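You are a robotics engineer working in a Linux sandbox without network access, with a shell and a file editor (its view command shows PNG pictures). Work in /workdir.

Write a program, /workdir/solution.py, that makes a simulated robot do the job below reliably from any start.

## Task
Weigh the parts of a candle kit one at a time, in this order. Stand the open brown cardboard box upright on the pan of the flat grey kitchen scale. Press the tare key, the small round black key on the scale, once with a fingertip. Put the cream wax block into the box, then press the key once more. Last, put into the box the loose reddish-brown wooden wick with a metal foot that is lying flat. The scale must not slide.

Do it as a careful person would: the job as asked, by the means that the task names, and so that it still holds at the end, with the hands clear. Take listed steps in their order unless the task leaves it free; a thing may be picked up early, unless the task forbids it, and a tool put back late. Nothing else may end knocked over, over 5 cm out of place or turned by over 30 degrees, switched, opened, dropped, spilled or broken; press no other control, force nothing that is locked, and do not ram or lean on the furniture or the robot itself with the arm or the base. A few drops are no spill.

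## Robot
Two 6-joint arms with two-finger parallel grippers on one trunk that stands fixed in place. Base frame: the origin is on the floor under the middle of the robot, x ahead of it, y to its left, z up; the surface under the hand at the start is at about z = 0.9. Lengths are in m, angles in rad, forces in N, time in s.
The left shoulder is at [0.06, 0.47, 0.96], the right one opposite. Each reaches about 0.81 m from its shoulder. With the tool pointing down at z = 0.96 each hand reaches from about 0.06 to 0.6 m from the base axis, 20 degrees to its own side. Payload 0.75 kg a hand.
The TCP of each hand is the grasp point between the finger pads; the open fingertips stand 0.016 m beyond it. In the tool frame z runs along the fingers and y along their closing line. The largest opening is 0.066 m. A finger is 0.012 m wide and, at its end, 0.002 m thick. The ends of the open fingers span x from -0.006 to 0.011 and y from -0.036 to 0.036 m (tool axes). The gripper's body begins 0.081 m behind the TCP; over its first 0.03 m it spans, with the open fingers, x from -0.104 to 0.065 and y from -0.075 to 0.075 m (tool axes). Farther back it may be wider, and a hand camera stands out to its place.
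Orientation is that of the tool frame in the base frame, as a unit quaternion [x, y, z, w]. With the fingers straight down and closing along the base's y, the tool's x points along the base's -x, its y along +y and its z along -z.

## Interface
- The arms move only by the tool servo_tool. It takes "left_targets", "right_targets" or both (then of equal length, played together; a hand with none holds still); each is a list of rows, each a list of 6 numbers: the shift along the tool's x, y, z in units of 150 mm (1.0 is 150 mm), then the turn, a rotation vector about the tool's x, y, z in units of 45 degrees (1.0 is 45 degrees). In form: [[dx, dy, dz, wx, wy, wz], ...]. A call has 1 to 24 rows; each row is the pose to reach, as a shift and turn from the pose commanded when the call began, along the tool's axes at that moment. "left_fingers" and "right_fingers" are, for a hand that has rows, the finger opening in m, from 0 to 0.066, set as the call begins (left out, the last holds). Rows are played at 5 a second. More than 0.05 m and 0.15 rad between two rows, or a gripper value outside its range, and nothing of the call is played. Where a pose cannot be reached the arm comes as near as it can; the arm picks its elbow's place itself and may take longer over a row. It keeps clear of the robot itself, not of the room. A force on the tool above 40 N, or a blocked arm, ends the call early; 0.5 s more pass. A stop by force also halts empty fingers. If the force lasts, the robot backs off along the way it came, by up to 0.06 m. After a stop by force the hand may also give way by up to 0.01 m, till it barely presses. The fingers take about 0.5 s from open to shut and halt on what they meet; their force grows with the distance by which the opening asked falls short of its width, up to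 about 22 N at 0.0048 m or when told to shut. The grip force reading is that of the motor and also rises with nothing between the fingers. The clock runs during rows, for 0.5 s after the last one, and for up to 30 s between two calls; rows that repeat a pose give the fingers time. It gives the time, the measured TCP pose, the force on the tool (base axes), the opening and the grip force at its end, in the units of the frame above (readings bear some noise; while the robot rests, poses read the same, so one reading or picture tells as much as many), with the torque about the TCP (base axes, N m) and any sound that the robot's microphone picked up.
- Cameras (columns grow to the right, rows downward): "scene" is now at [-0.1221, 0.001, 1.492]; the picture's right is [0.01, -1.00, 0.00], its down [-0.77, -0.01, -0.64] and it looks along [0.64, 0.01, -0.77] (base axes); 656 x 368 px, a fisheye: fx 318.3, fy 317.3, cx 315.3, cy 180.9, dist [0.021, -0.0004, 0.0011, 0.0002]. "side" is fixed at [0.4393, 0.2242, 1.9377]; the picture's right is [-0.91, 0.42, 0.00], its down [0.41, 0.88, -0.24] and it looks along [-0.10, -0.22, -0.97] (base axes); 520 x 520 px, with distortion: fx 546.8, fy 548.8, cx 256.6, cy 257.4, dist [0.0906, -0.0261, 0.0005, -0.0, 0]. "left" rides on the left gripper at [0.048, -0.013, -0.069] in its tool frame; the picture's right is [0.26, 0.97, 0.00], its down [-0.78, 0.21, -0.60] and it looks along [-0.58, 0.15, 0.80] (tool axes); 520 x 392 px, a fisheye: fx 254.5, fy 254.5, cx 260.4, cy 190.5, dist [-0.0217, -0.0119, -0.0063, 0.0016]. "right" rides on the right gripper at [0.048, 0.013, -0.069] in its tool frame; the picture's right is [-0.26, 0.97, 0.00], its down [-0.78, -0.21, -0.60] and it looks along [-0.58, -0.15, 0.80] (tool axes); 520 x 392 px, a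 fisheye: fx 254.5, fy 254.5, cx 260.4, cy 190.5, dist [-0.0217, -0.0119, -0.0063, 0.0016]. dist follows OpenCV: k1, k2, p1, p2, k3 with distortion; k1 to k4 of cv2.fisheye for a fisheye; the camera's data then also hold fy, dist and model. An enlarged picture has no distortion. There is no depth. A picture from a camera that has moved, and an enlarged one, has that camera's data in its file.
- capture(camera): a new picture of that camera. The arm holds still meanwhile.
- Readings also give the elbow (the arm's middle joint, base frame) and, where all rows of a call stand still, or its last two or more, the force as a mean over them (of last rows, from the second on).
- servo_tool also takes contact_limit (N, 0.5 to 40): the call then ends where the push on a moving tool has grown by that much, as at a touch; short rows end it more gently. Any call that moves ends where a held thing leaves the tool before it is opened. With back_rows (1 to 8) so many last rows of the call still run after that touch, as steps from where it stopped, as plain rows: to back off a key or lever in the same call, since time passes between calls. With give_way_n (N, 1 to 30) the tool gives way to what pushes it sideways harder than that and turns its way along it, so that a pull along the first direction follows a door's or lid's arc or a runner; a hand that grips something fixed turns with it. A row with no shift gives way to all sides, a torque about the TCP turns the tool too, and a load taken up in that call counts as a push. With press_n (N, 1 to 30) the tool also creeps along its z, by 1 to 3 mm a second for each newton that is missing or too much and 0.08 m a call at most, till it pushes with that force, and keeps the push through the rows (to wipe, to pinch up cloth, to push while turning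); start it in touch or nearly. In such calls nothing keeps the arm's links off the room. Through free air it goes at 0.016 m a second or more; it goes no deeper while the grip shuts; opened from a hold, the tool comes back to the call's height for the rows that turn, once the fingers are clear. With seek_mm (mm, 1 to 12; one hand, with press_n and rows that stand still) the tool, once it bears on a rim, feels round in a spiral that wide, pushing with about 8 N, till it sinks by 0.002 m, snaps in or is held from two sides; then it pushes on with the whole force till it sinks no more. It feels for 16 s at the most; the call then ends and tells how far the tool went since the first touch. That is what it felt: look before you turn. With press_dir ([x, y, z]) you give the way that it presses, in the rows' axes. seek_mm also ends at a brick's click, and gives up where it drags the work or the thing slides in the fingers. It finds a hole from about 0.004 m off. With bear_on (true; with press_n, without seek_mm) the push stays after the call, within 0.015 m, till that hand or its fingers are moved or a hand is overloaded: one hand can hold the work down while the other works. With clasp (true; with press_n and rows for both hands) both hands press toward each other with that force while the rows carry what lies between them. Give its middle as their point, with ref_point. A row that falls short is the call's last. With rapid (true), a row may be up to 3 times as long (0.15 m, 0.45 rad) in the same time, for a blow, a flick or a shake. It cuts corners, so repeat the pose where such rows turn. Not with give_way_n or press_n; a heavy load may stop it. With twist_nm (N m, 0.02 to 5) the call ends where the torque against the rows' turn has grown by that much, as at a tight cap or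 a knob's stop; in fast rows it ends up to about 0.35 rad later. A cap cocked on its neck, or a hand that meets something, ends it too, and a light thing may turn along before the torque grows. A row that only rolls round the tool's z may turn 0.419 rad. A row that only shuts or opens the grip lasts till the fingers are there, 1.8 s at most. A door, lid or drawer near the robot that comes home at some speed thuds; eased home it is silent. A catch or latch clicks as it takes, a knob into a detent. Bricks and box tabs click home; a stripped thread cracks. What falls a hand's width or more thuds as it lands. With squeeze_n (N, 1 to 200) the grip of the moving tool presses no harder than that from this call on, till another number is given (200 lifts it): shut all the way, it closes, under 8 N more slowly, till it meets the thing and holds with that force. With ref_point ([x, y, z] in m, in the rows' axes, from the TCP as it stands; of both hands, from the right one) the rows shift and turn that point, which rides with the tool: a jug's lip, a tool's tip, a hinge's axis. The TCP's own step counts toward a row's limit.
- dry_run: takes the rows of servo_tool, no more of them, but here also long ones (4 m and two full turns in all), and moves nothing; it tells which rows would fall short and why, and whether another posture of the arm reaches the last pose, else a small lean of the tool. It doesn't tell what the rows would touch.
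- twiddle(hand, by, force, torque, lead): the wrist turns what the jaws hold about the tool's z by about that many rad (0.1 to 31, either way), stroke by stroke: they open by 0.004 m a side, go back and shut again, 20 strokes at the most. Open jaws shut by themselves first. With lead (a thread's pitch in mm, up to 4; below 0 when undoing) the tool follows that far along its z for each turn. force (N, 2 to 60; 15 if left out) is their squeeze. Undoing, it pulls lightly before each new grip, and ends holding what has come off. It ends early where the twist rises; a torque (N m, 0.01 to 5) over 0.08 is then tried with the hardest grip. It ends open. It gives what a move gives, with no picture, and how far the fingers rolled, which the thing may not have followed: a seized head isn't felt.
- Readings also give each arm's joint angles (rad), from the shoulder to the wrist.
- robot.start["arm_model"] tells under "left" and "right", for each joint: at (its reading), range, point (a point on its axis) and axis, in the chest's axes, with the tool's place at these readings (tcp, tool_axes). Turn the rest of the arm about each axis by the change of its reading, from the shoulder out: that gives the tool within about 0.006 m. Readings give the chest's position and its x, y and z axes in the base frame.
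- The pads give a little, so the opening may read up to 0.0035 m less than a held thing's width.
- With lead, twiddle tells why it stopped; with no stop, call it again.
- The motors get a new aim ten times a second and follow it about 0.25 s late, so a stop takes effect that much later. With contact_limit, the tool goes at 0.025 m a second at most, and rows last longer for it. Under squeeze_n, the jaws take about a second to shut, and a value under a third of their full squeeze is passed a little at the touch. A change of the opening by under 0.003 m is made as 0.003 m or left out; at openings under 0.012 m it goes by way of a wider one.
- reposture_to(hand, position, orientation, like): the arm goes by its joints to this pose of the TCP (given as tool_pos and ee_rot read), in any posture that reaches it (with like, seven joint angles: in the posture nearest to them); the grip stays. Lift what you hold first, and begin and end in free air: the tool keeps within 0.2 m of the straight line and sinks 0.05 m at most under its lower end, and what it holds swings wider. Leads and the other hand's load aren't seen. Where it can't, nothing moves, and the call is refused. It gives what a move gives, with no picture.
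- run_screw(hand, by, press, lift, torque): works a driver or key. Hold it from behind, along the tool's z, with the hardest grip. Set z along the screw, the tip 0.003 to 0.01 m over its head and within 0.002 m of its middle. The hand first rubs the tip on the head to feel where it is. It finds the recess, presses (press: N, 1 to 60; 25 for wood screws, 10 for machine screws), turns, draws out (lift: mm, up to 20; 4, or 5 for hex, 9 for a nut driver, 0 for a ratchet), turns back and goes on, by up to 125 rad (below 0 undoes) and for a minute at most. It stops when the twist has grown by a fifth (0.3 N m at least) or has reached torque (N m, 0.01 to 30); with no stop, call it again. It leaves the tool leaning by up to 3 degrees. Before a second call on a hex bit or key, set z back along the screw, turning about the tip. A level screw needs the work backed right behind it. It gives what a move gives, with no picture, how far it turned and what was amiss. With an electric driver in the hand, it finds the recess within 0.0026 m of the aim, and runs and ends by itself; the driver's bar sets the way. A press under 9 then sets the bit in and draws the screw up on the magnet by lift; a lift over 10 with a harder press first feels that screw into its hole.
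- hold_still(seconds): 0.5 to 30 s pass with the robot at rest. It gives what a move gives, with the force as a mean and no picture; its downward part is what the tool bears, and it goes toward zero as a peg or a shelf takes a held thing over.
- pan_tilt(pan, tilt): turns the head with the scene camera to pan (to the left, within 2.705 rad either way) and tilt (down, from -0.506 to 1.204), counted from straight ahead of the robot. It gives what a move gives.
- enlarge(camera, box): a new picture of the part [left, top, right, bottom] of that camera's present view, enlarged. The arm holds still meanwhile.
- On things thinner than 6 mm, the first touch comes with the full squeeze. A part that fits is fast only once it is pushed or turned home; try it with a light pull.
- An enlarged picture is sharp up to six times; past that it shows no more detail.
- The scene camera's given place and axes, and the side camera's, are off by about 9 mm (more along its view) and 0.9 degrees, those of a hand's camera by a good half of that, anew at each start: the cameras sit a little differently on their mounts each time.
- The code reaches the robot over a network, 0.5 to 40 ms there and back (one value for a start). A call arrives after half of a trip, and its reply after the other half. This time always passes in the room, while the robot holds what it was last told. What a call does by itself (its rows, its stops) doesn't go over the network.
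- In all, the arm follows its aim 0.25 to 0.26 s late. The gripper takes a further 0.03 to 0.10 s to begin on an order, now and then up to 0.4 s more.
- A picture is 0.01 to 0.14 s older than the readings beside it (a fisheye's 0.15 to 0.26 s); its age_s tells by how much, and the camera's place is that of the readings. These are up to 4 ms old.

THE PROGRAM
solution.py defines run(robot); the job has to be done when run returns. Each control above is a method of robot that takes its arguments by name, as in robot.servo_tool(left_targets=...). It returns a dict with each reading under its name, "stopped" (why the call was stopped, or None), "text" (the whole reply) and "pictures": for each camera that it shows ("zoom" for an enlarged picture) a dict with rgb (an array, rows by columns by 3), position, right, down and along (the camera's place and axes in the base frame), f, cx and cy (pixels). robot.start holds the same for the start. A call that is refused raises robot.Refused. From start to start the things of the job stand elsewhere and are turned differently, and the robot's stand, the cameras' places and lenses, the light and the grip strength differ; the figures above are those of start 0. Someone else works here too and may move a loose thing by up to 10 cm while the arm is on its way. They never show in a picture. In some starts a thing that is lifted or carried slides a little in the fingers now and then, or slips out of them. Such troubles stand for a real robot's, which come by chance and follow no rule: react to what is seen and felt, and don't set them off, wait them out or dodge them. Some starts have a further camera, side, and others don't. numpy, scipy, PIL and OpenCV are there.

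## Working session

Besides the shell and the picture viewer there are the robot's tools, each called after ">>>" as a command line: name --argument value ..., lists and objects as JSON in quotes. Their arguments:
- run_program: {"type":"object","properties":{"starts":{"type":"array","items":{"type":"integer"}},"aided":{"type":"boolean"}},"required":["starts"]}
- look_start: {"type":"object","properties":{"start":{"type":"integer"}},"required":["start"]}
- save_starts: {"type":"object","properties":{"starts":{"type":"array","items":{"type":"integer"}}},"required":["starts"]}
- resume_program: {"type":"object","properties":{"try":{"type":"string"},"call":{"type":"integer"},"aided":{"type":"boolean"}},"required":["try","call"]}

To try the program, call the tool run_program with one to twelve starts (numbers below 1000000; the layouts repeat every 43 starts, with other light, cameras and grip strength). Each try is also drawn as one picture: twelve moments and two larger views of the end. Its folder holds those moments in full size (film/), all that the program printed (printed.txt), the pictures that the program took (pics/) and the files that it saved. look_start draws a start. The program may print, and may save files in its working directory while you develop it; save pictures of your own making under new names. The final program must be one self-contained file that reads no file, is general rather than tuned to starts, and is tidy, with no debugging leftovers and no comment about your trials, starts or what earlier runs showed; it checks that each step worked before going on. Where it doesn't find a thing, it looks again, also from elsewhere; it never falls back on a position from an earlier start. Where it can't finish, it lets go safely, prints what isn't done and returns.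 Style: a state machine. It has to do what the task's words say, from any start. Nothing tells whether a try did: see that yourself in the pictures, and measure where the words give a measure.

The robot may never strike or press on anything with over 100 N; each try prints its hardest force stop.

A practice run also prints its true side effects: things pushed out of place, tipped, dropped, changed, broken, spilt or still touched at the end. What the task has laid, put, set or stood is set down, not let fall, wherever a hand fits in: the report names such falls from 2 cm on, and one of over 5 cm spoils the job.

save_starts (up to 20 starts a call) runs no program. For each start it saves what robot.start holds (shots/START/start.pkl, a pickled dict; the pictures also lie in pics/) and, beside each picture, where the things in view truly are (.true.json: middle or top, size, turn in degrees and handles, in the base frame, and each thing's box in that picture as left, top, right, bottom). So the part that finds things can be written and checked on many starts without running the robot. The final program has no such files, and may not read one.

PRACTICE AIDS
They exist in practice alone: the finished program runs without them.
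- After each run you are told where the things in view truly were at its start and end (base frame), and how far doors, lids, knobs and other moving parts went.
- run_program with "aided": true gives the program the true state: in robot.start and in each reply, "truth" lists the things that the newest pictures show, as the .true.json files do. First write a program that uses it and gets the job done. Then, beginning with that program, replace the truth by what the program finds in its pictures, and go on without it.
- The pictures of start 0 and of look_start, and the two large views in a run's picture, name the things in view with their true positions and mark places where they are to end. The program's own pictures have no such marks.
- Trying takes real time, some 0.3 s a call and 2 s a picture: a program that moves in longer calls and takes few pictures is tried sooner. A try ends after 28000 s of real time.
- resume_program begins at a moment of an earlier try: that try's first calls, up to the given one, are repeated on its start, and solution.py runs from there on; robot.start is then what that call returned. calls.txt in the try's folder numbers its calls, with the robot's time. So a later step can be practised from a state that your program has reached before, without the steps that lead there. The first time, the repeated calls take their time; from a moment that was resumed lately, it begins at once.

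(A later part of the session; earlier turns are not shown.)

```bash
cd /workdir; cat dev/p3_map.py dev/p4_planner.py
```

```text
# ---------------------------------------------------------------- the map

def sigmas(position, degrees):
    """Standard deviations of a shift (given in mm) and a turn."""
    return np.r_[np.broadcast_to(position, 3) / 1000, np.radians(np.broadcast_to(degrees, 3))]


class Map:
    """A Kalman filter over the things' poses and the errors of the cameras and arms, in blocks of six numbers."""
    WANDER = sigmas(1.3, 0.35)

    def __init__(self, arms):
        self.arms = arms
        self.blocks, self.state, self.covariance = {}, np.zeros(0), np.zeros((0, 0))
        self.shapes, self.anchors, self.holders, self.last_angles = {}, {}, {}, {}
        self.reset("scene", sigmas([5, 5, 9], 0.55))
        for side, arm in arms.items():
            self.reset((side, "joints"), np.radians([1.5, 1.5, 1.5, 3.0, 2.0, 3.0]))
            self.reset((side, "base"), sigmas(4, 0.9))
            self.reset((side, "mount"), sigmas([3.5, 3.5, 6.5], 0.4))
            self.reset((side, "wander"), self.WANDER)
            self.last_angles[side] = arm.angles

    def reset(self, name, deviations):
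        if name not in self.blocks:
            self.blocks[name] = slice(len(self.state), len(self.state) + 6)
            self.state, self.covariance = np.pad(self.state, (0, 6)), np.pad(self.covariance, (0, 6))
        block = self.blocks[name]
        self.state[block] = self.covariance[block] = self.covariance[:, block] = 0
        self.covariance[block, block] = np.diag(deviations ** 2)

    def loosen(self, name, deviations):
        self.covariance[self.blocks[name], self.blocks[name]] += np.diag(deviations ** 2)

    def place(self, name, thing, deviations, holder=None):
        """Enters a thing at a pose in the base frame or, with a holder, in the frame of that side's tool."""
        self.shapes[name], self.anchors[name], self.holders[name] = thing.shape, thing.pose, holder
        self.reset(name, deviations)

    def forget(self, name):
        self.anchors.pop(name, None)

    def part(self, name, state=None):
        return (self.state if state is None else state)[..., self.blocks[name]]

    def base_error(self, side, state=None):
        shoulder = self.arms[side].chain.shoulder
        return shift(*shoulder) @ nudge(self.part((side, "base"), state)) @ shift(*-shoulder)

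    def tool(self, side, angles=None, state=None):
        """Where a tool truly is at these joint readings."""
        angles = self.arms[side].angles if angles is None else angles
        return (self.base_error(side, state) @ self.arms[side].chain.forward(angles + self.part((side, "joints"), state))
                @ nudge(self.part((side, "wander"), state)))

    def uncorrected(self, side, poses):
        return inv(self.base_error(side)) @ poses @ inv(nudge(self.part((side, "wander"))))

    def angles_for(self, side, poses):
        """The joint readings at which a tool truly has these poses."""
        return self.arms[side].chain.inverse(self.uncorrected(side, poses)) - self.part((side, "joints"))

    def anchored(self, name, state=None):
        return nudged(self.anchors[name], self.part(name, state))

    def pose(self, name, state=None):
        holder = self.holders[name]
        return self.anchored(name, state) if holder is None else self.tool(holder, None, state) @ self.anchored(name, state)

    def things(self):
        """The things that aren't in a hand."""
        return {name: Thing(self.shapes[name], self.pose(name)) for name in self.anchors if self.holders[name] is None}

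    def copy(self):
        twin = Map.__new__(Map)
        twin.__dict__ = {key: value.copy() for key, value in self.__dict__.items()}
        return twin

    def adopt(self, twin):
        self.__dict__ = twin.__dict__

    def ground(self, name, spot):
        """The height of what a thing would rest on at a spot: the box's floor, the scale or the bench."""
        things = {key: thing.pose for key, thing in self.things().items() if key != name}
        for key, size, top in (("box", BOX_SIDE, BOX_WALL), ("scale", SCALE_SIZE[:2], SCALE_SIZE[2])):
            if key in things and (np.abs(apply(inv(things[key]), [*spot, TABLE])[:2]) < size / 2).all():
                return things[key][2, 3] + top
        return TABLE

    def mount(self, side, state=None):
        return self.arms[side].camera @ nudge(self.part((side, "mount"), state))

    def camera(self, view, state=None):
        if view.camera == "scene":
            return view.nominal @ nudge(self.part("scene", state))
        arm = self.arms[view.camera]
        return self.tool(arm.side, arm.chain.inverse(view.nominal @ inv(arm.camera)), state) @ self.mount(arm.side, state)

    def in_camera(self, view, name, state=None):
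        if name == "fingers":
            return inv(self.mount(view.camera, state))
        if self.holders[name] == view.camera:
            return inv(self.mount(view.camera, state)) @ self.anchored(name, state)
        return inv(self.camera(view, state)) @ self.pose(name, state)

    def pixels(self, view, points):
        return view.pixels(apply(inv(self.camera(view)), points))

    def age(self):
        """Lets each arm's error at its last posture fade with the way that it has gone since."""
        for side, arm in self.arms.items():
            kept = math.exp(-norm((arm.angles - self.last_angles[side]) * [1, 1, 0.7, 0.5, 0.5, 0.3]) / 0.6)
            block = self.blocks[side, "wander"]
            self.state[block] *= kept
            self.covariance[block] *= kept
            self.covariance[:, block] *= kept
            self.loosen((side, "wander"), self.WANDER * math.sqrt(1 - kept ** 2))
            self.last_angles[side] = arm.angles

    def observe(self, view, name, outlines=None):
        """Fits a thing's outlines to a picture and learns from those that fit. Returns the share of them that fits."""
        if outlines is None:
            outlines = finger_outlines(self.arms[view.camera].opening) if name == "fingers" else self.shapes[name].outlines
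        self.age()
        self.reset("picture", sigmas(0.4, 0.4))
        millimetre = 0.001 * view.focal[0] / norm(self.in_camera(view, name)[:3, 3])
        self.reset("fringe", np.full(6, 0.3 + 0.2 * millimetre))
        information = inv(self.covariance)
        probes = np.r_[np.zeros((1, len(self.state))), 1e-6 * np.eye(len(self.state))]

        def relative(states):
            return self.in_camera(view, name, states) @ nudge(self.part("picture", states))

        state = self.state.copy()
        box = self.in_camera(view, "box") if "box" in self.anchors else None
        pixels = view.pixels(apply(relative(state + probes), outlines[0].points))
        if not (np.abs(pixels[0] - view.size / 2) < view.size / 2).all(-1).any():
            return 0.0
        slopes = (pixels[1:] - pixels[0]).reshape(len(state), -1) / 1e-6
        doubt = np.clip(3 * np.sqrt(np.median((slopes * (self.covariance @ slopes)).sum(0))), 4, 50)
        for reach in [round(doubt * 0.6 ** k) for k in range(-1, 7) if doubt * 0.6 ** k > 3] + [3, 3]:
            traced = [outline.trace(view, relative(state), reach, box) for outline in outlines]
            if sum(len(edges.rays) for edges in traced) < 10:
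                return 0.0
            for _ in range(3):
                poses, fringes = relative(state + probes), self.part("fringe", state + probes)
                parts = [edges.misfit(poses) - fringes[:, k, None] for k, edges in enumerate(traced)]
                misfits = np.concatenate(parts, 1)
                slopes = (misfits[1:] - misfits[0]) / 1e-6
                weights = min(1.0, 60 / misfits.shape[1]) / (max(0.7, reach / 4) ** 2 + misfits[0] ** 2)
                normal = information + (slopes * weights) @ slopes.T
                state = state - np.linalg.solve(normal, information @ (state - self.state) + slopes @ (weights * misfits[0]))
        shares = [edges.quality((np.abs(part[0]) < 1.0 + 0.4 * millimetre).sum()) for edges, part in zip(traced, parts)]
        surprise = (state - self.state) @ information @ (state - self.state)
        FIT[:] = [[(int((np.abs(part[0]) < 1.0 + 0.4 * millimetre).sum()), len(e.rays) + e.missing, e.wanted) for e, part in zip(traced, parts)], round(float(surprise)), round(float(np.median(np.abs(misfits[0]))), 2)]  # DEBUG
        fitting = [outline for outline, share in zip(outlines, shares) if share]
        if len(fitting) < len(outlines):
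            return self.observe(view, name, fitting) * len(fitting) / len(outlines) if fitting else 0.0
        if surprise > 35:
            return 0.0
        covariance = inv(normal)
        self.state, self.covariance = state, (covariance + covariance.T) / 2
        return float(np.mean(shares))


# ---------------------------------------------------------------- finding things

def candidates(world, view, name):
    """Resting things that explain a patch of their colour, the best first."""
    camera = world.camera(view)
    eye = camera[:3, 3]
    directions = turn("z", np.arange(24) * math.pi / 12)[:, :2, 0]
    yaws = turn("z", np.arange(90) * math.pi / 45)

    def cast(rays, height):
        return eye[:2] + rays[..., :2] * (height - eye[2]) / np.minimum(rays[..., 2:], -1e-3)

    found = []
    for contour in view.blobs(SHAPES[name][0].outlines[0].kind, 60):
        rays = view.rays(contour) @ camera[:3, :3].T
        for rank, shape in enumerate(SHAPES[name]):
            outline = shape.outlines[0]
            size = norm(np.ptp(outline.points, axis=0))
            rise = outline.points[:, 2].mean() + shape.rest[2, 3]
            floor = TABLE if name == "scale" else world.ground(name, cast(rays, TABLE + SCALE_SIZE[2] + rise).mean(0))
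            height = floor + rise
            patch = cast(rays, height)
            middle = patch.mean(0)
            if not (0.15 < middle[0] < 0.9 and abs(middle[1]) < 0.8 and 0.4 < norm(np.ptp(patch, axis=0)) / size < 2):
                continue
            extent = (patch @ directions.T).max(0)
            poses = shift(*middle, floor) @ yaws @ shape.rest
            for _ in range(4):
                shadow = cast(apply(poses, outline.points) - eye, height)
                misfit = extent - (shadow @ directions.T).max(1) - outline.rounding
                poses = moved(poses, np.pad(misfit @ directions / 12, ((0, 0), (0, 1))))
            scores = np.abs(misfit).mean(1) / size + 0.015 * rank
            best = scores.argmin()
            if scores[best] < 0.1:
                both_ways = [poses[best], poses[(best + 45) % 90]] if name in ("scale", "wick") else [poses[best]]
                pose = min(both_ways, key=lambda pose: end_brightness(view, inv(camera) @ pose, name))
                found.append((scores[best], Thing(shape, pose)))
    return [thing for _, thing in sorted(found, key=lambda entry: entry[0])]


def end_brightness(view, pose, name):
    """How bright it is where the dark end of a thing would be: the scale's key, or the wick's foot with its shadow."""
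    foot = [frame_points([0.004, width, 0.014], FOOT_MIDDLE - [0.001, 0, 0], 0.003) for width in (0.01, 0.022)]
    points = KEY_TOP + 0.7 * KEY_RING if name == "scale" else np.concatenate(foot)
    colours = view.sample(view.pixels(apply(pose, points)))
    return np.where(looks_like("wick", colours), 0.9, colours.mean(-1)).mean()


def reads_zero(view, scale):
    """Whether a scale (a pose in the camera's frame) shows "0 g", by the four strokes that the display's midline crosses.

    None where there is no centred text to be seen."""
    across, up = np.meshgrid(np.linspace(-0.44, 0.44, 130), [-0.01, 0.02, 0.05])
    spots = DISPLAY_MIDDLE + np.stack([across * DISPLAY_SIZE[0], up * DISPLAY_SIZE[1], 0 * up], -1)
    level = view.sample(view.pixels(apply(scale, spots)))[..., 1].mean(0)
    blank = np.percentile(level, 75)
    ink = level < 0.45 * level.min() + 0.55 * blank
    borders = across[0, np.flatnonzero(np.diff(ink))]
    if level.min() > 0.75 * blank or ink[0] or ink[-1] or len(borders) < 6 or abs(borders[0] + borders[-1]) > 0.1:
        return None
    return bool(len(borders) == 8 and borders[-1] - borders[0] < 0.58)


class Clutter:
    """How high other things on the bench can be at most: whatever is seen against bare bench is empty space."""
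    CELL, ORIGIN, SHAPE, TOP = 0.01, np.array([0.1, -0.85]), (85, 150), 0.24

    def __init__(self, view, camera, things):
        smooth = cv2.GaussianBlur(view.colour, (0, 0), 1.0)
        level, red, yellow = tint(smooth)
        contrast = cv2.morphologyEx(level, cv2.MORPH_GRADIENT, np.ones((3, 3)))
        taken = ((level < 0.55) | (np.hypot(red, yellow) > 0.045) | (contrast > 0.05)).astype(np.uint8)
        for shape, pose in things:
            hull = cv2.convexHull(view.pixels(apply(inv(camera) @ pose, shape.points)).astype(np.int32))
            cv2.fillConvexPoly(taken, hull, 0)
            cv2.polylines(taken, [hull], True, 0, int(0.035 * view.focal[0]))
        taken = cv2.morphologyEx(cv2.morphologyEx(taken, cv2.MORPH_CLOSE, np.ones((13, 13))), cv2.MORPH_OPEN, np.ones((5, 5)))
        cells = np.stack(np.meshgrid(*map(np.arange, self.SHAPE), np.arange(0.0, self.TOP / self.CELL), indexing="ij"), -1)
        pixels = view.pixels(apply(inv(camera), cells * self.CELL + [*self.ORIGIN, TABLE + 0.003]))
        blocked = map_coordinates(taken, [pixels[..., 1], pixels[..., 0]], order=0, cval=1)
        self.heights = np.cumprod(blocked, -1).sum(-1) * self.CELL
        self.room = cv2.distanceTransform((self.heights == 0).astype(np.uint8), cv2.DIST_L2, 5) * self.CELL
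        self.taken = taken  # DEBUG

    def lookup(self, grid, points):
        cells = np.clip(((points[..., :2] - self.ORIGIN) / self.CELL + 0.5).astype(int), 0, np.array(self.SHAPE) - 1)
        return grid[cells[..., 0], cells[..., 1]]

    def depth(self, poses, points):
        """How far points that ride on each pose dip, at most, into space that may be taken."""
        placed = apply(poses, points)
        return over(TABLE + self.lookup(self.heights, placed) - placed[..., 2]).max(-1)


# ---------------------------------------------------------------- planning

EASY, HARD, IMPOSSIBLE = 4.5, 11.0, 45.0     # costs of plans


def search(cost, ranges, start=None, thorough=False):
    """Differential evolution on islands around the best of many random draws, or around a start."""
    rng = np.random.default_rng(0)
    low, high = np.array(ranges, float).T
    if start is None:
        stages = ((60, 30), (16, 50), (4, 120)) if thorough else ((24, 14), (8, 20), (2, 40))
        draws = rng.uniform(low, high, (stages[0][0] // 5, 1000, len(low)))
        order = np.argsort(np.concatenate([cost(batch.T) for batch in draws]))
        seeds, spread = np.concatenate(draws)[order[:stages[0][0]]], 0.1
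    else:
        seeds, spread, stages = np.array([start]), 0.025, ((1, 40),)
    size = 18 if start is None else 36
    flocks = np.clip(seeds[:, None] + spread * (high - low) * rng.normal(size=(len(seeds), size, len(low))), low, high)
< truncated lines 280-367 >
...ort(self, poses):
        """The cost of poses (stacked along the first axis) for nearing the ends of the arm's reach, or a shunned pose."""
        chain, side = self.arm.chain, self.arm.side
        angles = self.map.angles_for(side, poses)
        spare = chain.spare_reach(self.map.uncorrected(side, poses)).min(0)
        beyond = (over(angles - chain.HIGH) + over(chain.LOW - angles)).sum(-1).max(0)
        likeness = sum(np.exp(-((poses[0] - pose) ** 2 * [3, 3, 3, 15]).sum((-2, -1))) for pose in self.arm.shunned)
        return (1.5 * np.minimum(over(0.034 - spare) / 0.025, 1) ** 2 + 5000 * over(0.009 - spare) + 400 * beyond
                + 100 * (np.ptp(angles[..., 5], axis=0) > 3) + 0.03 * angles[0][..., 5] ** 2 + 3 * likeness)

    def crowding(self, poses, opening, things, wanted):
        """The cost of poses (stacked along the first axis) for bringing the hand near the things or the bench."""
        body, fingers = self.arm.body, finger_points(opening)
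        solids = [Thing(SHAPES["box"][0], thing.pose) if thing.shape is PIT else thing for thing in things]
        allowance = 0.003 if any(thing.shape is PIT for thing in things) else -0.001
        gap = np.minimum(clearance(poses, fingers, things), clearance(poses, body, solids) + allowance).min(0)
        return tightness(gap, wanted, 0.002) + tightness(lowest(poses[0], body) - TABLE, 0.03, 0.014)

    def intrusion(self, poses, opening):
        """The cost of poses for bringing the hand where other things may stand."""
        depth = self.clutter.depth(poses, np.r_[self.arm.body[::3], finger_points(opening + 0.01)[::5]])
        return 5 * np.tanh(depth / 0.05)

    # -- taking

    def take_opening(self, name):
        return min(OPEN, self.map.shapes[name].width + (0.036 if name == "box" else 0.024))

    def release_opening(self, name):
        return self.map.shapes[name].width + {"box": 0.024, "wax": 0.005, "wick": 0.008}[name]

    def grasp(self, name, pose, p):
        """A grip on a thing at rest: its cost as such, its stroke, and the tool's pose in the held thing's frame."""
        way, along, depth, tilt, bank, skew, lean = p
        shape, fingers = self.map.shapes[name], finger_points(self.take_opening(name))
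        hand = (turn("z", skew) @ turn("x", bank) @ turn("y", tilt) @ turn("z", np.floor(way) * math.pi)
                @ DOWN @ shift(*-FINGERTIP))
        cost = (tilt / 0.8) ** 2 + (bank / 0.12) ** 2 + (skew / 0.12) ** 2 + 0.6 * lean ** 2
        grip = shift(along, 0, shape.points[:, 2].max() - depth) @ hand
        if name == "box":
            cost += tightness(clearance(grip, fingers, [Thing(PIT, np.eye(4))]), 0.012, 0.005) + (along / 0.028) ** 2
            grip = turn("z", np.floor(way / 2) * math.pi / 2) @ shift(y=(BOX_SIDE - BOX_WALL) / 2) @ grip
            cost += tightness(clearance(grip, self.arm.body, [Thing(shape, np.eye(4))]), 0.015, 0.005)
        else:
            sunk = lowest(pose, shape.points) - lowest(pose @ grip, fingers)
            if name == "wax":
                cost += (along / 0.018) ** 2 + ((0.018 - depth) / 0.007) ** 2
                cost += 1000 * over(np.abs(along), shape.points[:, 0].max() - 0.011)
                grip = shift(z=over(sunk + 0.004)) @ grip
                cost += 1500 * over(grip[..., 2, :3] @ FINGERTIP + grip[..., 2, 3] + np.abs(grip[..., 2, 1]) * shape.width / 2,
                                    shape.points[:, 2].max() - 0.009)
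            else:
                cost += ((along + 0.04) / 0.025) ** 2
                grip = shift(z=sunk) @ grip
        tool = pose @ grip
        cost += tightness(lowest(tool, self.arm.body) - TABLE, 0.03, 0.014)
        return cost, Stroke(tool, way_out(tool, lean, 0.055 if name == "box" else 0.05)), grip

    def take(self, name, pose, p):
        """As grasp, with the cost of getting there."""
        cost, stroke, grip = self.grasp(name, pose, p)
        poses, opening = stroke.along(0, 0.4, 1), self.take_opening(name)
        cost += self.effort(poses[::2]) + self.crowding(poses, opening, self.others(name), 0.009)
        cost += self.intrusion(stroke.pose, opening)
        lifted = moved(pose, 0.3 * stroke.out)
        cost += tightness(clearance(lifted, self.map.shapes[name].points, self.others(name)), 0.005, 0.0)
        return cost, stroke, grip

    # -- putting

    def release(self, name, grip, thing, clear, lean, obstacles):
        """The cost and stroke of letting a thing go at a pose, having come down from where it clears a height."""
        points, tool = self.map.shapes[name].points, thing @ grip
        stroke = Stroke(tool, way_out(tool, lean, np.maximum(clear - lowest(thing, points), 0.04)))
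        poses = stroke.along(0, 0.2, 0.45, 0.7, 1)
        cost = self.effort(poses[::4]) + self.crowding(poses[:4], self.release_opening(name), obstacles, 0.009)
        return cost + 0.6 * lean ** 2, stroke

    def lying(self, name, floor, p):
        """A thing's pose over a floor (a pose), and the pose in which it would come to rest there."""
        x, y, gap, yaw, slope, bank = p[:6]
        shape = self.map.shapes[name]
        attitude = turn("z", yaw) @ turn("y", slope) @ turn("x", bank) @ make_pose(shape.rest[:3, :3], 0)
        return (floor @ shift(x, y, gap - lowest(attitude, shape.points)) @ attitude,
                floor @ shift(x, y) @ turn("z", yaw) @ shape.rest)

    def box_goal(self):
        """Where the box is to stand: squarely on the pan, a little away from the key."""
        return self.things["scale"].pose @ shift(*PAN_MIDDLE) @ shift(-0.002, 0.002)

    def put_on_pan(self, grip, p):
        x, y, gap, quarter, slope, bank, lean = p
        thing, rest = self.lying("box", self.box_goal(), (x, y, gap, np.floor(quarter) * math.pi / 2, slope, bank))
        cost, stroke = self.release("box", grip, thing, TABLE + SCALE_SIZE[2] + 0.04, lean, self.others("box"))
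        cost += (x * x + y * y) / 0.003 ** 2 + (slope ** 2 + bank ** 2) / 0.04 ** 2
        return cost + self.intrusion(stroke.pose, 0.02), dict(put=stroke, rest=rest)

    def put_in_box(self, name, grip, p):
        x, y, gap, yaw, slope, bank, lean = p
        box, points = Thing(PIT, self.things["box"].pose), self.map.shapes[name].points
        thing, rest = self.lying(name, box.pose @ shift(z=BOX_WALL), p)
        obstacles = [box]
        if name == "wick" and "wax" in self.things:
            wax = self.things["wax"]
            obstacles.append(wax)
            top, placed = highest(wax.pose, wax.shape.points), apply(thing, points)
            beside = wax.shape.distance(apply(inv(wax.pose), placed * [1, 1, 0] + [0, 0, wax.pose[2, 3]]))
            lift = (over(top + gap[..., None] - placed[..., 2]) * np.clip(1.5 - beside / 0.006, 0, 1)).max(-1)
            carried = np.clip(0.4 - beside[..., np.abs(points[:, 0] + 0.03) < 0.012].min(-1) / 0.02, 0, 1)
            thing = moved(thing, lift[..., None] * [0, 0, 1])
            rest = moved(rest, (carried * (top - rest[..., 2, 3]))[..., None] * [0, 0, 1])
        body = apply(inv(box.pose) @ thing @ grip, self.arm.body)
        outside = over(np.abs(body[..., :2]).max(-1), BOX_SIDE / 2 + 0.004)
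        thing = moved(thing, over(BOX_HEIGHT + 0.003 - body[..., 2] - 4 * outside).max(-1)[..., None] * [0, 0, 1])
        fall = thing[..., 2, 3] - rest[..., 2, 3]
        cost, stroke = self.release(name, grip, thing, box.pose[2, 3] + BOX_HEIGHT + 0.015, lean, obstacles)
        way = stroke.along(0, 0.25, 0.5, 0.75) @ inv(grip)
        cost += tightness(clearance(way, points, [box]).min(0), 0.009, 0.002)
        cost += 2 * (fall / 0.02) ** 2 + 500 * over(fall, 0.016) + 3000 * over(fall, 0.036)
        cost += (x * x + y * y) / 0.03 ** 2 + (bank / 0.5) ** 2 + 0.5 * (slope / 0.7) ** 2
        return cost, dict(put=stroke, rest=rest, fall=fall)

    def put(self, name, grip, p):
        return self.put_on_pan(grip, p) if name == "box" else self.put_in_box(name, grip, p)

    def put_aside(self, name, grip, p, second_arm, second_grip):
        """A place on the bare bench from which another grip can take the thing on."""
        points = self.map.shapes[name].points
        thing, rest = self.lying(name, shift(z=TABLE), p)
        cost, stroke = self.release(name, grip, thing, TABLE + 0.05, p[6], self.others(name))
        cost += tightness(clearance(rest, points, self.others(name)), 0.05, 0.02) + (p[4] ** 2 + p[5] ** 2) / 0.08 ** 2
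        cost += tightness(self.clutter.lookup(self.clutter.room, apply(rest, points)).min(-1), 0.06, 0.03)
        cost += self.intrusion(stroke.pose, self.release_opening(name))
        second_grip = [np.broadcast_to(value, cost.shape) for value in second_grip]
        return cost + Planner(self.map, self.clutter, second_arm).take(name, rest, second_grip)[0], dict(put=stroke, rest=rest)

    # -- whole plans

    def destination(self, name, onward):
        """How to rate a release, and its ranges: at the thing's goal, or aside for an onward plan."""
        if onward is None:
            return lambda planner, grip, p: planner.put(name, grip, p), self.RELEASES[name]
        return lambda planner, grip, p: planner.put_aside(name, grip, p, onward.arm, onward.parameters[:7]), self.SPOTS

    def plan_move(self, name, onward=None):
        """One grip that takes a thing from where it lies to its destination."""
        put, ranges = self.destination(name, onward)

        def build(planner, p):
            cost, stroke, grip = planner.take(name, planner.things[name].pose, p[:7])
            more, parts = put(planner, grip, p[7:])
            return cost + more, dict(parts, take=stroke, onward=onward)

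        return Plan(self, build, self.GRIPS[name] + ranges)

    def plan_onward(self, name):
        """The best grip for bringing a thing to its goal, if the thing could lie anywhere."""
        def build(planner, p):
            cost, _, grip = planner.grasp(name, shift(z=TABLE) @ planner.map.shapes[name].rest, p[:7])
            more, parts = planner.put(name, grip, p[7:])
            return cost + more, parts

        return Plan(self, build, self.GRIPS[name] + self.RELEASES[name])

    def plan_put(self, name, onward):
        """The release of a thing as it now sits in the hand."""
        put, ranges = self.destination(name, onward)
        return Plan(self, lambda planner, p: put(planner, inv(planner.map.anchored(name)), p), ranges)

    def plan_press(self):
        """Shut fingers, with their lowest corner on the middle of the key."""
        tip = np.concatenate([finger_corners(0.0, side, [FINGERTIP[2]]) for side in (-1, 1)])

        def build(planner, p):
            azimuth, tilt, roll, way, lean = p
            key = apply(planner.things["scale"].pose, KEY_TOP)
            bearing = planner.bearing(key)
            pose = leaning(bearing + azimuth, tilt, bearing + roll)
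            ends = apply(pose, tip)
            weights = np.exp(-(ends[..., 2:] - ends[..., 2:].min(-2, keepdims=True)) / 0.001)
            contact = (ends * weights).sum(-2) / weights.sum(-2)
            contact[..., 2] = ends[..., 2].min(-1)
            pose = moved(pose, key - contact)
            stroke = Stroke(moved(pose, [0, 0, 0.016]), 0.08 * slant(bearing + way, lean))
            poses = np.concatenate([moved(pose, [0, 0, -0.004])[None], stroke.along(0, 0.3, 0.6, 1)])
            cost = planner.effort(poses) + planner.crowding(poses, 0.0, planner.others("scale"), 0.016)
            cost += tightness(clearance(pose, planner.arm.body, [planner.things["scale"]]), 0.02, 0.008)
            cost += planner.intrusion(pose, 0.0) + planner.hidden(stroke.at(0.25), key)
            return cost + (tilt / 0.7) ** 2 + 0.3 * lean ** 2, dict(press=stroke, on_key=pose)

        return Plan(self, build, [(-2, 2), (0, 1.05), (-3.1, 3.1), (-2, 2), (0, 1.0)])

    def hidden(self, poses, point):
        """The cost of a point being out of the hand camera's sight: off its picture, or behind fingers or box."""
        eyes = poses @ self.arm.camera
        seen = apply(inv(eyes), np.asarray(point)[None])[..., 0, :]
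        right, down = np.arctan2(seen[..., 0], seen[..., 2]), np.arctan2(seen[..., 1], seen[..., 2])
        off = over(np.abs(right), 0.6) + over(-down, 0.58) + over(down, -0.26)
        line = np.linspace(eyes[..., :3, 3], np.broadcast_to(point, eyes.shape[:-2] + (3,)), 20)[:-1]
        box = self.things["box"]
        blocked = over(0.006 - box.shape.distance(apply(inv(box.pose), line)).min(0))
        return np.minimum(10 * off + 300 * blocked, 3.0)

    def plan_look(self, point):
        """A tool pose from which the hand camera looks down on a point, past the fingertips."""
        def build(planner, p):
            azimuth, tilt, roll, distance = p
            bearing = planner.bearing(point)
            eye = shift(*point) @ leaning(bearing + azimuth, tilt, bearing + roll) @ shift(z=-distance) @ turn("x", -0.2)
            pose = eye @ inv(planner.arm.camera)
            cost = planner.effort(pose[None]) + planner.crowding(pose[None], OPEN, planner.others(), 0.04)
            return cost + 3 * planner.intrusion(pose, OPEN) + (tilt / 0.3) ** 2 + (distance / 0.1 - 2.8) ** 2, dict(look=pose)

        return Plan(self, build, [(-2, 2), (0, 0.9), (-3.6, 3.6), (0.22, 0.34)])

    # -- routes

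    def raised(self, pose, rise, pull=0.0):
        """The joint angles for a pose that is lifted, and drawn in by pull or as far as the reach demands."""
        inward = slant(self.bearing(pose[:3, 3]), math.pi / 2)
        poses = moved(pose, [0, 0, rise] + np.arange(pull, 0.3, 0.005)[:, None] * inward)
        spare = self.arm.chain.spare_reach(self.map.uncorrected(self.arm.side, poses))
        angles = self.map.angles_for(self.arm.side, poses[np.argmax(spare > 0.018)])
        return np.clip(angles, self.arm.chain.LOW, self.arm.chain.HIGH)

    def route(self, goal, load):
        """Joint angles to pass on the way to the goal's, so that the hand and its load (points) keep clear."""
        side, points = self.arm.side, np.r_[self.arm.body[::2], finger_points(self.arm.opening)[::3], load]
        detours = [[angles] + [self.raised(self.map.tool(side, angles), rise, pull)
                               for rise in (0.03, 0.07, 0.12) for pull in (0.0, 0.08)] for angles in (self.arm.angles, goal)]
        routes = np.array([[self.arm.angles, first, second, goal] for first in detours[0] for second in detours[1]])
        legs = [np.linspace(routes[:, k], routes[:, k + 1], count) for k, count in enumerate((5, 24, 5))]
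        poses = self.map.tool(side, np.concatenate(legs))
        steps = norm(np.diff(poses[..., :3, 3], axis=0), axis=-1) + 0.1 * norm(np.diff(poses[..., :3, 0], axis=0), axis=-1)
        gap = np.minimum(clearance(poses, points, self.others()), lowest(poses, points) - TABLE)
        risk = (over(0.035 - gap) / 0.012) ** 3 + 4 * np.tanh(self.clutter.depth(poses, points) / 0.04)
        return routes[(steps * (1 + (risk[1:] + risk[:-1]))).sum(0).argmin(), 1:]
```

```bash
cd /workdir; sed -n 1,115p dev/p4_planner.py
```

```text
# ---------------------------------------------------------------- planning

EASY, HARD, IMPOSSIBLE = 4.5, 11.0, 45.0     # costs of plans


def search(cost, ranges, start=None, thorough=False):
    """Differential evolution on islands around the best of many random draws, or around a start."""
    rng = np.random.default_rng(0)
    low, high = np.array(ranges, float).T
    if start is None:
        stages = ((60, 30), (16, 50), (4, 120)) if thorough else ((24, 14), (8, 20), (2, 40))
        draws = rng.uniform(low, high, (stages[0][0] // 5, 1000, len(low)))
        order = np.argsort(np.concatenate([cost(batch.T) for batch in draws]))
        seeds, spread = np.concatenate(draws)[order[:stages[0][0]]], 0.1
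    else:
        seeds, spread, stages = np.array([start]), 0.025, ((1, 40),)
    size = 18 if start is None else 36
    flocks = np.clip(seeds[:, None] + spread * (high - low) * rng.normal(size=(len(seeds), size, len(low))), low, high)
    flocks[:, 0] = seeds

    def rate(members):
        return cost(members.reshape(-1, len(low)).T).reshape(members.shape[:2])

    scores = rate(flocks)
    for islands, generations in stages:
        kept = np.argsort(scores.min(1))[:islands]
        flocks, scores, rows = flocks[kept], scores[kept], np.arange(islands)[:, None]
        for _ in range(generations):
            leaders = flocks[rows, np.argsort(scores, 1)[:, rng.integers(0, 4, size)]]
            one, other = (flocks[rows, rng.integers(0, size, (islands, size))] for _ in range(2))
            trials = flocks + rng.uniform(0.4, 1.0, (islands, size, 1)) * (leaders - flocks + one - other)
            trials = np.clip(np.where(rng.random(flocks.shape) < 0.85, trials, flocks), low, high)
            results = rate(trials)
            flocks, scores = np.where((results < scores)[..., None], trials, flocks), np.minimum(results, scores)
    return flocks[np.unravel_index(scores.argmin(), scores.shape)]


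def tightness(gap, wanted, least):
    """The cost of a gap: none from the wanted width on, and steep below the least."""
    return 4 * np.minimum(over(wanted - gap) / (wanted - least), 1) ** 2 + 4000 * over(least - gap)


class Stroke:
    """A working pose of the tool, and the straight way out of it."""

    def __init__(self, pose, out):
        self.pose, self.out = pose, out

    def at(self, share):
        return moved(self.pose, self.out * share)

    def along(self, *shares):
        return np.stack([self.at(share) for share in shares])


def way_out(poses, lean, rise):
    """A shift that gains so much height and keeps between the fingers of the tool, leaning from the steepest way."""
    closing = poses[..., :3, 1]
    steepest = unit([0, 0, 1] - closing * closing[..., 2:])
    direction = steepest + np.tan(lean)[..., None] * np.cross(closing, steepest)
    return direction * (rise / np.maximum(direction[..., 2], 0.3))[..., None]


class Plan:
    """The best parameters for build(planner, parameters), which gives a cost and the plan's parts by name."""

    def __init__(self, planner, build, ranges, start=None, thorough=False):
        self.arm, self.build, self.ranges = planner.arm, build, ranges
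        self.parameters = search(lambda p: build(planner, p)[0], ranges, start, thorough)
        self.cost, parts = build(planner, self.parameters)
        self.__dict__.update(parts)

    def refined(self, planner):
        """The same plan, fitted to what is known by now."""
        return Plan(planner, self.build, self.ranges, self.parameters)

    def improved(self, planner):
        """This plan or, unless it is easy, a better one from a long search."""
        if self.cost < EASY:
            return self
        return min(self, Plan(planner, self.build, self.ranges, thorough=True), key=lambda plan: plan.cost)


class Planner:
    """Finds strokes and routes for one arm among the things on the map."""
    # Which way round (and which wall), the fingertips' place along the thing and their depth below its top,
    # tilt, bank and skew of the tool, lean of the way out.
    GRIPS = {"box": [(0, 7.99), (-0.045, 0.045), (0.026, 0.026), (-1.0, 1.0), (0, 0), (0, 0), (-0.8, 0.8)],
             "wax": [(0, 1.99), (-0.024, 0.024), (0.01, 0.018), (-1.0, 1.0), (-0.35, 0.35), (-0.35, 0.35), (-0.8, 0.8)],
             "wick": [(0, 1.99), (-0.05, -0.005), (0, 0), (-0.9, 0.9), (0, 0), (0, 0), (-0.8, 0.8)]}
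    # Place, height over what lies below, yaw, slope and bank of the thing, lean of the way out.
    RELEASES = {"box": [(-0.004, 0.004), (-0.004, 0.004), (0, 0), (0, 3.99), (-0.1, 0.1), (-0.1, 0.1), (-0.8, 0.8)],
                "wax": [(-0.03, 0.03), (-0.03, 0.03), (0, 0.03), (-3.6, 3.6), (-1.0, 1.0), (-0.5, 0.5), (-0.8, 0.8)],
                "wick": [(-0.02, 0.02), (-0.02, 0.02), (0, 0.04), (-3.6, 3.6), (-0.7, 0.7), (-0.8, 0.8), (-0.8, 0.8)]}
    SPOTS = [(0.28, 0.62), (-0.55, 0.4), (0, 0), (-3.6, 3.6), (-0.15, 0.15), (-0.15, 0.15), (-0.8, 0.8)]

    def __init__(self, world, clutter, arm):
        self.map, self.clutter, self.arm, self.things = world, clutter, arm, world.things()

    def others(self, *names):
        return [thing for name, thing in self.things.items() if name not in names]

    def bearing(self, position):
        return math.atan2(*(position - self.arm.chain.shoulder)[1::-1])

    def effort(self, poses):
        """The cost of poses (stacked along the first axis) for nearing the ends of the arm's reach, or a shunned pose."""
        chain, side = self.arm.chain, self.arm.side
        angles = self.map.angles_for(side, poses)
        spare = chain.spare_reach(self.map.uncorrected(side, poses)).min(0)
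        beyond = (over(angles - chain.HIGH) + over(chain.LOW - angles)).sum(-1).max(0)
        likeness = sum(np.exp(-((poses[0] - pose) ** 2 * [3, 3, 3, 15]).sum((-2, -1))) for pose in self.arm.shunned)
        return (1.5 * np.minimum(over(0.034 - spare) / 0.025, 1) ** 2 + 5000 * over(0.009 - spare) + 400 * beyond
```

```bash
cd /workdir; cat dev/p5_arm.py dev/p6_eyes.py dev/debug.py
```

```text
# ---------------------------------------------------------------- moving

class Setback(Exception):
    """A step did not go as planned."""


class Arm:
    """Plays joint paths on one arm. Its joints lag their aims by their sag, and by friction against the way they turn."""
    SAG, SAG_PER_LEVER = np.array([0, -8, 2, 0, 1.5, 0]) / 1000, np.array([0, 40, 0, 50, 29, 0]) / 1000
    FRICTION, FRICTION_PER_LEVER = np.array([2.2, 6.5, 6, 1.8, 2.7, 2.9]) / 1000, np.array([0, 24, 0, 0, 0, 0]) / 1000
    ROW_UNITS, MOST_BIAS = np.repeat([0.15, math.pi / 4], 3), np.repeat([0.01, 0.02], 3)

    def __init__(self, robot, side):
        self.robot, self.side, self.chain = robot, side, Kinematics(robot.start, side)
        self.read(robot.start)
        self.command, self.bias, self.clicked = self.pose, np.zeros(6), False
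        self.shunned = []       # tool poses at which the present step has met a setback
        self.camera = inv(self.pose) @ View(robot.start["pictures"][side], side).nominal
        self.body = body_points(np.sign(self.camera[1, 3]))

    def read(self, reply):
        self.pose = make_pose(Rotation.from_quat(reply[f"{self.side}_ee_rot"]).as_matrix(), reply[f"{self.side}_tool_pos"])
        self.angles = self.chain.inverse(self.pose)
        self.opening, self.stopped = reply[f"{self.side}_grip_width"], reply.get("stopped")
        self.reply = reply  # DEBUG

    @property
    def aim(self):
        """The joint angles that the present command stands for."""
        return self.chain.inverse(nudged(self.command, self.bias))

    def lag(self, angles, ways):
        heights = (self.chain.forward(angles[..., None, :] + 1e-3 * np.eye(7, 6)) @ [0, 0, -0.1, 1])[..., 2]
        levers = (heights[..., 6:] - heights[..., :6]) / 1e-3
        return self.SAG + self.SAG_PER_LEVER * levers - ways * (self.FRICTION + self.FRICTION_PER_LEVER * np.abs(levers))

    def play(self, aims, **options):
        """One row for each aim."""
        for first in range(0, len(aims), 24):
            poses = nudged(self.chain.forward(aims[first:first + 24]), -self.bias)
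            rows = [(six_of(row) / self.ROW_UNITS).tolist() for row in inv(self.command) @ poses]
            reply = self.robot.servo_tool(**{f"{self.side}_targets": rows}, **options)
            self.read(reply)
            self.command = self.pose if self.stopped else poses[-1]
            self.clicked |= "click" in (reply.get("heard") or "")
            if self.stopped:
                raise Setback(f"the {self.side} arm was stopped ({self.stopped})")

    def grip(self, opening):
        self.play(np.tile(self.aim, (4, 1)), **{f"{self.side}_fingers": float(opening)})

    def push(self, path):
        """Steps the aim along a path of joint angles until a click is heard, and one step more."""
        for step in np.diff(path, axis=0):
            home = self.clicked
            with suppress(Setback):
                self.play(np.tile(self.aim + step, (2, 1)))
            if home:
                break

    def timed(self, aims, pace):
        """Aims along a line of aims, eased in and out, at most pace apart at the tool."""
        dense = np.concatenate([aims[:1]] + [np.linspace(a, b, 13)[1:] for a, b in zip(aims, aims[1:])])
        poses = self.chain.forward(dense)
        steps = inv(poses[:-1]) @ poses[1:]
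        turns = Rotation.from_matrix(steps[:, :3, :3]).magnitude()
        way = np.r_[0, np.cumsum(np.maximum(norm(steps[:, :3, 3], axis=1), 0.3 * turns) + 1e-9)]
        count = math.ceil(way[-1] / pace)
        speeds = np.minimum(np.minimum(np.arange(count + 3), np.arange(count + 3)[::-1]) + 0.5, 2.5) ** 1.5
        speeds = speeds if count > 2 else np.ones(count)
        marks = way[-1] * np.cumsum(speeds) / speeds.sum()
        return np.stack([np.interp(marks, way, column) for column in dense.T], 1)

    def lead(self, path, pace, relax):
        """Plays the aims that lead the readings along a path of joint angles, and learns from what they miss it by."""
        steps = np.diff(path, axis=0)
        ways = np.sign(steps) * (np.abs(steps) > 1e-4)
        legs = np.stack([path[:-1] - self.lag(path[:-1], ways), path[1:] - self.lag(path[1:], ways)], 1)[np.any(ways, 1)]
        if len(legs):
            aims = self.timed(np.vstack([self.aim, legs.reshape(-1, 6)]), pace)
            self.play(np.vstack([aims, aims[-1], aims[-1], path[-1] - self.lag(path[-1], 0) if relax else aims[-1]]))
            miss = difference(self.pose, self.chain.forward(path[-1]))
            self.bias = np.clip(self.bias + 0.6 * miss, -self.MOST_BIAS, self.MOST_BIAS)

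    def follow(self, path, pace, relax=True):
        """Goes along a path. Friction alone can trip the force stop of a stretched arm, which goes on while it gains."""
        stalls = 0
        while True:
            path = np.vstack([self.angles, path])
            try:
                return self.lead(path, pace, relax)
            except Setback:
                off, lengths = norm(path - self.angles, axis=1), norm(np.diff(path, axis=0), axis=1)
                leg = np.argmin(off[:-1] + off[1:] - lengths)
                stalls += lengths[:leg + 1].sum() - off[leg + 1] < 0.008
                if "force" not in self.stopped or self.angles[2] > 1.0 or stalls > 3:
                    raise
                path = path[leg + 1:]


# ---------------------------------------------------------------- looking

class Eyes:
    """Takes pictures and keeps the map in step with them."""
    LEVEL, ASKEW = sigmas([5, 5, 0.3], [0.3, 0.3, 4]), sigmas([8, 8, 6], [7, 7, 6])
    STRAYS = sigmas(0, 0), sigmas(5, 1.5)
    SHOVES = sigmas([3, 3, 0], [0, 0, 2]), sigmas([10, 10, 0], [0, 0, 5])
    SLIDES = sigmas([3, 1, 3], [3, 5, 3]), sigmas([8, 1, 8], [4, 15, 6])

    def __init__(self, robot, world):
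        self.robot, self.map = robot, world
        robot.pan_tilt(pan=-0.08, tilt=0.72)
        self.overview = self.capture("scene")

    def capture(self, camera):
        return View(self.robot.capture(camera=camera)["pictures"][camera], camera)

    def enlarge(self, whole, points, margin=12):
        """An enlarged picture of the part of a camera's view that shows the points."""
        pixels = self.map.pixels(whole, points)
        low, high = pixels.min(0), pixels.max(0)
        half = np.maximum((high - low) / 2 + margin, 45)
        middle = np.clip((low + high) / 2, 20, whole.size - 20)
        box = np.r_[np.maximum(middle - half, 0), np.minimum(middle + half, whole.size)].astype(int).tolist()
        return View(self.robot.enlarge(camera=whole.camera, box=box)["pictures"]["zoom"], whole.camera)

    def close_up(self, name):
        return self.enlarge(self.overview, apply(self.map.pose(name), self.map.shapes[name].points))

    def bench_view(self, middle=(0.53, -0.1), size=(0.5, 1.0)):
        return self.enlarge(self.overview, corners([*size, 0], [*middle, TABLE]), 0)

    def find(self, name, view, deviations=LEVEL):
        """Enters a thing on the map where it best fits a picture (if it was known: near there). Returns whether it fits."""
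        things = candidates(self.map, view, name)
        if name in self.map.things():
            things = [thing for thing in things if norm((thing.pose - self.map.pose(name))[:3, 3]) < 0.16]
        best, quality = None, 0.6
        for thing in things[:6]:
            trial = self.map.copy()
            trial.place(name, thing, deviations)
            close = self.enlarge(self.overview, apply(thing.pose, thing.shape.points)) if view.camera == "scene" else view
            share = trial.observe(close, name) - 0.1 * SHAPES[name].index(thing.shape)
            if share > quality:
                best, quality = trial, share
            if quality > 0.8:
                break
        trace("find", name, view.camera, round(quality, 2), best is not None, len(things))  # DEBUG
        if best:
            self.map.adopt(best)
        return best is not None

    def landmarks(self, view, besides=None):
        """Learns where a hand is from the resting things that it sees."""
        for name in sorted(self.map.things(), key=lambda name: norm(self.map.in_camera(view, name)[:3, 3])):
            if name != besides:
                self.map.observe(view, name)

    def refit(self, name, views, block, leeways):
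        """Fits a thing to pictures, with more and more leeway for one block of the map. Returns whether it fits."""
        for leeway in leeways:
            trial = self.map.copy()
            trial.age()
            trial.loosen(block, leeway)
            if sum(trial.observe(view, name) for view in views):
                self.map.adopt(trial)
                return True
        return False

    def track(self, arm, name):
        """Looks at a resting thing from the head and from the hand. Returns how far from its old place it is."""
        before = self.map.pose(name)
        from_head, from_hand = self.close_up(name), self.capture(arm.side)
        seen = self.map.observe(from_head, name) or self.find(name, self.bench_view())
        self.map.observe(from_hand, "fingers")
        if seen:
            seen = self.refit(name, [from_hand], (arm.side, "wander"), self.STRAYS)
            self.landmarks(from_hand, name)
        else:
            self.landmarks(from_hand, name)
            seen = self.refit(name, [from_hand], name, self.SHOVES) or self.find(name, from_hand)
        if not seen:
            self.map.forget(name)
            raise Setback(f"the {name} is not where it was")
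        return norm((self.map.pose(name) - before)[:3, 3])

    def track_held(self, arm, name):
        """Measures how a thing sits in the hand. Returns whether it is seen there."""
        from_head, from_hand = self.close_up(name), self.capture(arm.side)
        self.landmarks(from_hand)
        return self.refit(name, [from_hand, from_head], name, self.SLIDES)

    def in_box(self, view, name):
        """Whether a picture shows a fair patch of a thing's colour within the box's rim."""
        rim = apply(self.map.pose("box"), frame_points([BOX_SIDE - 0.012] * 2 + [0], [0, 0, BOX_HEIGHT], 0.02))
        hull = cv2.convexHull(self.map.pixels(view, rim).astype(np.int32))
        within = cv2.fillConvexPoly(np.zeros(view.colour.shape[:2], np.uint8), hull, 1)
        patch = cv2.morphologyEx(within & looks_like(name, view.colour), cv2.MORPH_OPEN, np.ones((3, 3)))
        area = patch.sum() * (norm(self.map.in_camera(view, "box")[:3, 3]) / view.focal[0]) ** 2
        trace("  in_box", name, view.camera, round(area * 1e6))  # DEBUG
        return area > {"wax": 400e-6, "wick": 150e-6}[name]

    def display_zero(self, camera):
        """Whether the scale shows 0, or None where this camera can't read it."""
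        whole = self.overview if camera == "scene" else self.capture(camera)
        view = self.enlarge(whole, apply(self.map.pose("scale"), corners([*DISPLAY_SIZE, 0], DISPLAY_MIDDLE)))
        self.map.observe(view, "scale")
        trace("  display", camera, reads_zero(view, self.map.in_camera(view, "scale")))  # DEBUG
        return reads_zero(view, self.map.in_camera(view, "scale"))


# development only
import time as _time, pickle as _pickle
np.set_printoptions(precision=1, suppress=True, linewidth=220)
FIT, _LOG, _S = [], [], dict(n=0, truth={}, line="")
def trace(*a):
    if _S["line"]: _LOG.append(_S["line"]); _S["line"] = ""
    _LOG.append(" ".join(str(x) for x in a)); open("trace.txt", "w").write("\n".join(_LOG) + "\n")
def describe(p):
    t = lambda T: round(math.degrees(math.acos(-T[2, 2])))
    o = f"{p.arm.side} cost {p.cost:.1f}"
    for k in ("take", "put", "press"):
        if hasattr(p, k): o += f" {k} tilt {t(getattr(p, k).pose)}"
    if hasattr(p, "look"): o += f" look tilt {t(p.look)}"
    if hasattr(p, "fall"): o += f" fall {p.fall * 1000:.0f}"
    if getattr(p, "onward", None): o += " RELAY"
    return o + " " + " ".join(f"{x:.3f}".rstrip("0") for x in p.parameters)
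class spy:
    def __init__(s, robot):
        s.r, s.start, s.Refused = robot, dict(robot.start), robot.Refused
        if "left" not in (s.start.get("pictures") or {}) or "right" not in s.start["pictures"]:
            s.start.update(robot.hold_still(seconds=0.5))
            s.start["pictures"] = {h: robot.capture(camera=h)["pictures"][h] for h in ("left", "right")}
    def __getattr__(s, k):
        def f(**a):
            r = getattr(s.r, k)(**a); _S["n"] += 1
            if r.get("pictures"):
                _S["truth"] = {t["name"]: t for t in r.get("truth") or []}
                for n, t in _S["truth"].items():
                    if "centre" in t and "tare" not in n and sum(u["name"] == n for u in r["truth"]) == 1 and n not in ("mixing cup", "stirring stick"):
                        old = _S.setdefault("pos", {}).setdefault(n, t["centre"])
                        if 0.0007 < norm(np.subtract(old, t["centre"])) and n not in _S.get("held", ()):
                            trace("  MOVED", _S["n"], n, np.subtract(t["centre"], old) * 1000, "tilt", t.get("tilt"))
                            _S["pos"][n] = t["centre"]
            extra = [l for l in r["text"].split("\n") if not l.startswith(("left", "right", "time", "chest", "head", "stops so", "stopped in"))] if k == "servo_tool" else []
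            if extra or r["stopped"]: trace("  !!", _S["n"], (r["stopped"] or "")[:110], extra)
            if k == "servo_tool":
                _S.setdefault("moves", []).append((a, {q: v for q, v in r.items() if q not in ("pictures", "truth", "text")}))
                _pickle.dump(({q: v for q, v in s.start.items() if q != "pictures"}, _S["moves"]), open("moves.pkl", "wb"))
            return r
        return f
_observe, _NAMES = Map.observe, dict(box="open gift box", scale="kitchen scale", wax="wax block", wick="spare wooden wick")
def _traced(self, view, name, outlines=None):
    if outlines is not None: return _observe(self, view, name, outlines)
    before = {k: (v.copy() if k != "shapes" else {n: SHAPES[n].index(x) for n, x in v.items()}) for k, v in self.__dict__.items() if k != "arms"}
    FIT[:] = []; share = _observe(self, view, name)
    _REC.append(dict(n=_S["n"], view=view.number, camera=view.camera, name=name, map=before, share=share, fit=list(FIT), truth=_S["truth"],
                     arms={s: (a.angles, a.opening, a.camera) for s, a in self.arms.items()}))
    if FIT or share:
        if _S.get("view") is not view:
            if _S["line"]: trace("");  _LOG.pop()
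            _S["view"] = view; _S["line"] = f"    #{_S['n']} {view.camera}:"
        o = f" {name} {share:.2f}"
        if name != "fingers" and (not share or FIT[1] > 12): o += f" {FIT}".replace(" ", "")
        t = _S["truth"].get(_NAMES.get(name))
        if t and share:
            T = self.pose(name); c = apply(T, [0, 0, dict(box=.045, scale=.009).get(name, 0)])
            o += " e" + str(np.round((c - t["centre"]) * 1000).astype(int).tolist()).replace(" ", "")
            if self.holders[name]: o += f" tilt {math.degrees(math.acos(min(1, T[2, 2]))):.0f}/{t['tilt']}"
        _S["line"] += o + " |"
    return share
Map.observe = _traced
_REC, _VIEWS, _view_init = [], [], View.__init__
def _recorded(self, picture, camera):
    _view_init(self, picture, camera); self.number = len(_VIEWS)
    _VIEWS.append(dict(picture, n=_S["n"], rgb=cv2.imencode(".png", np.asarray(picture["rgb"]))[1]))
View.__init__ = _recorded
_run = run
def run(robot):
    try: _run(robot)
    finally:
        trace("END"); _pickle.dump((_REC, _VIEWS), open("rec.pkl", "wb"))
```

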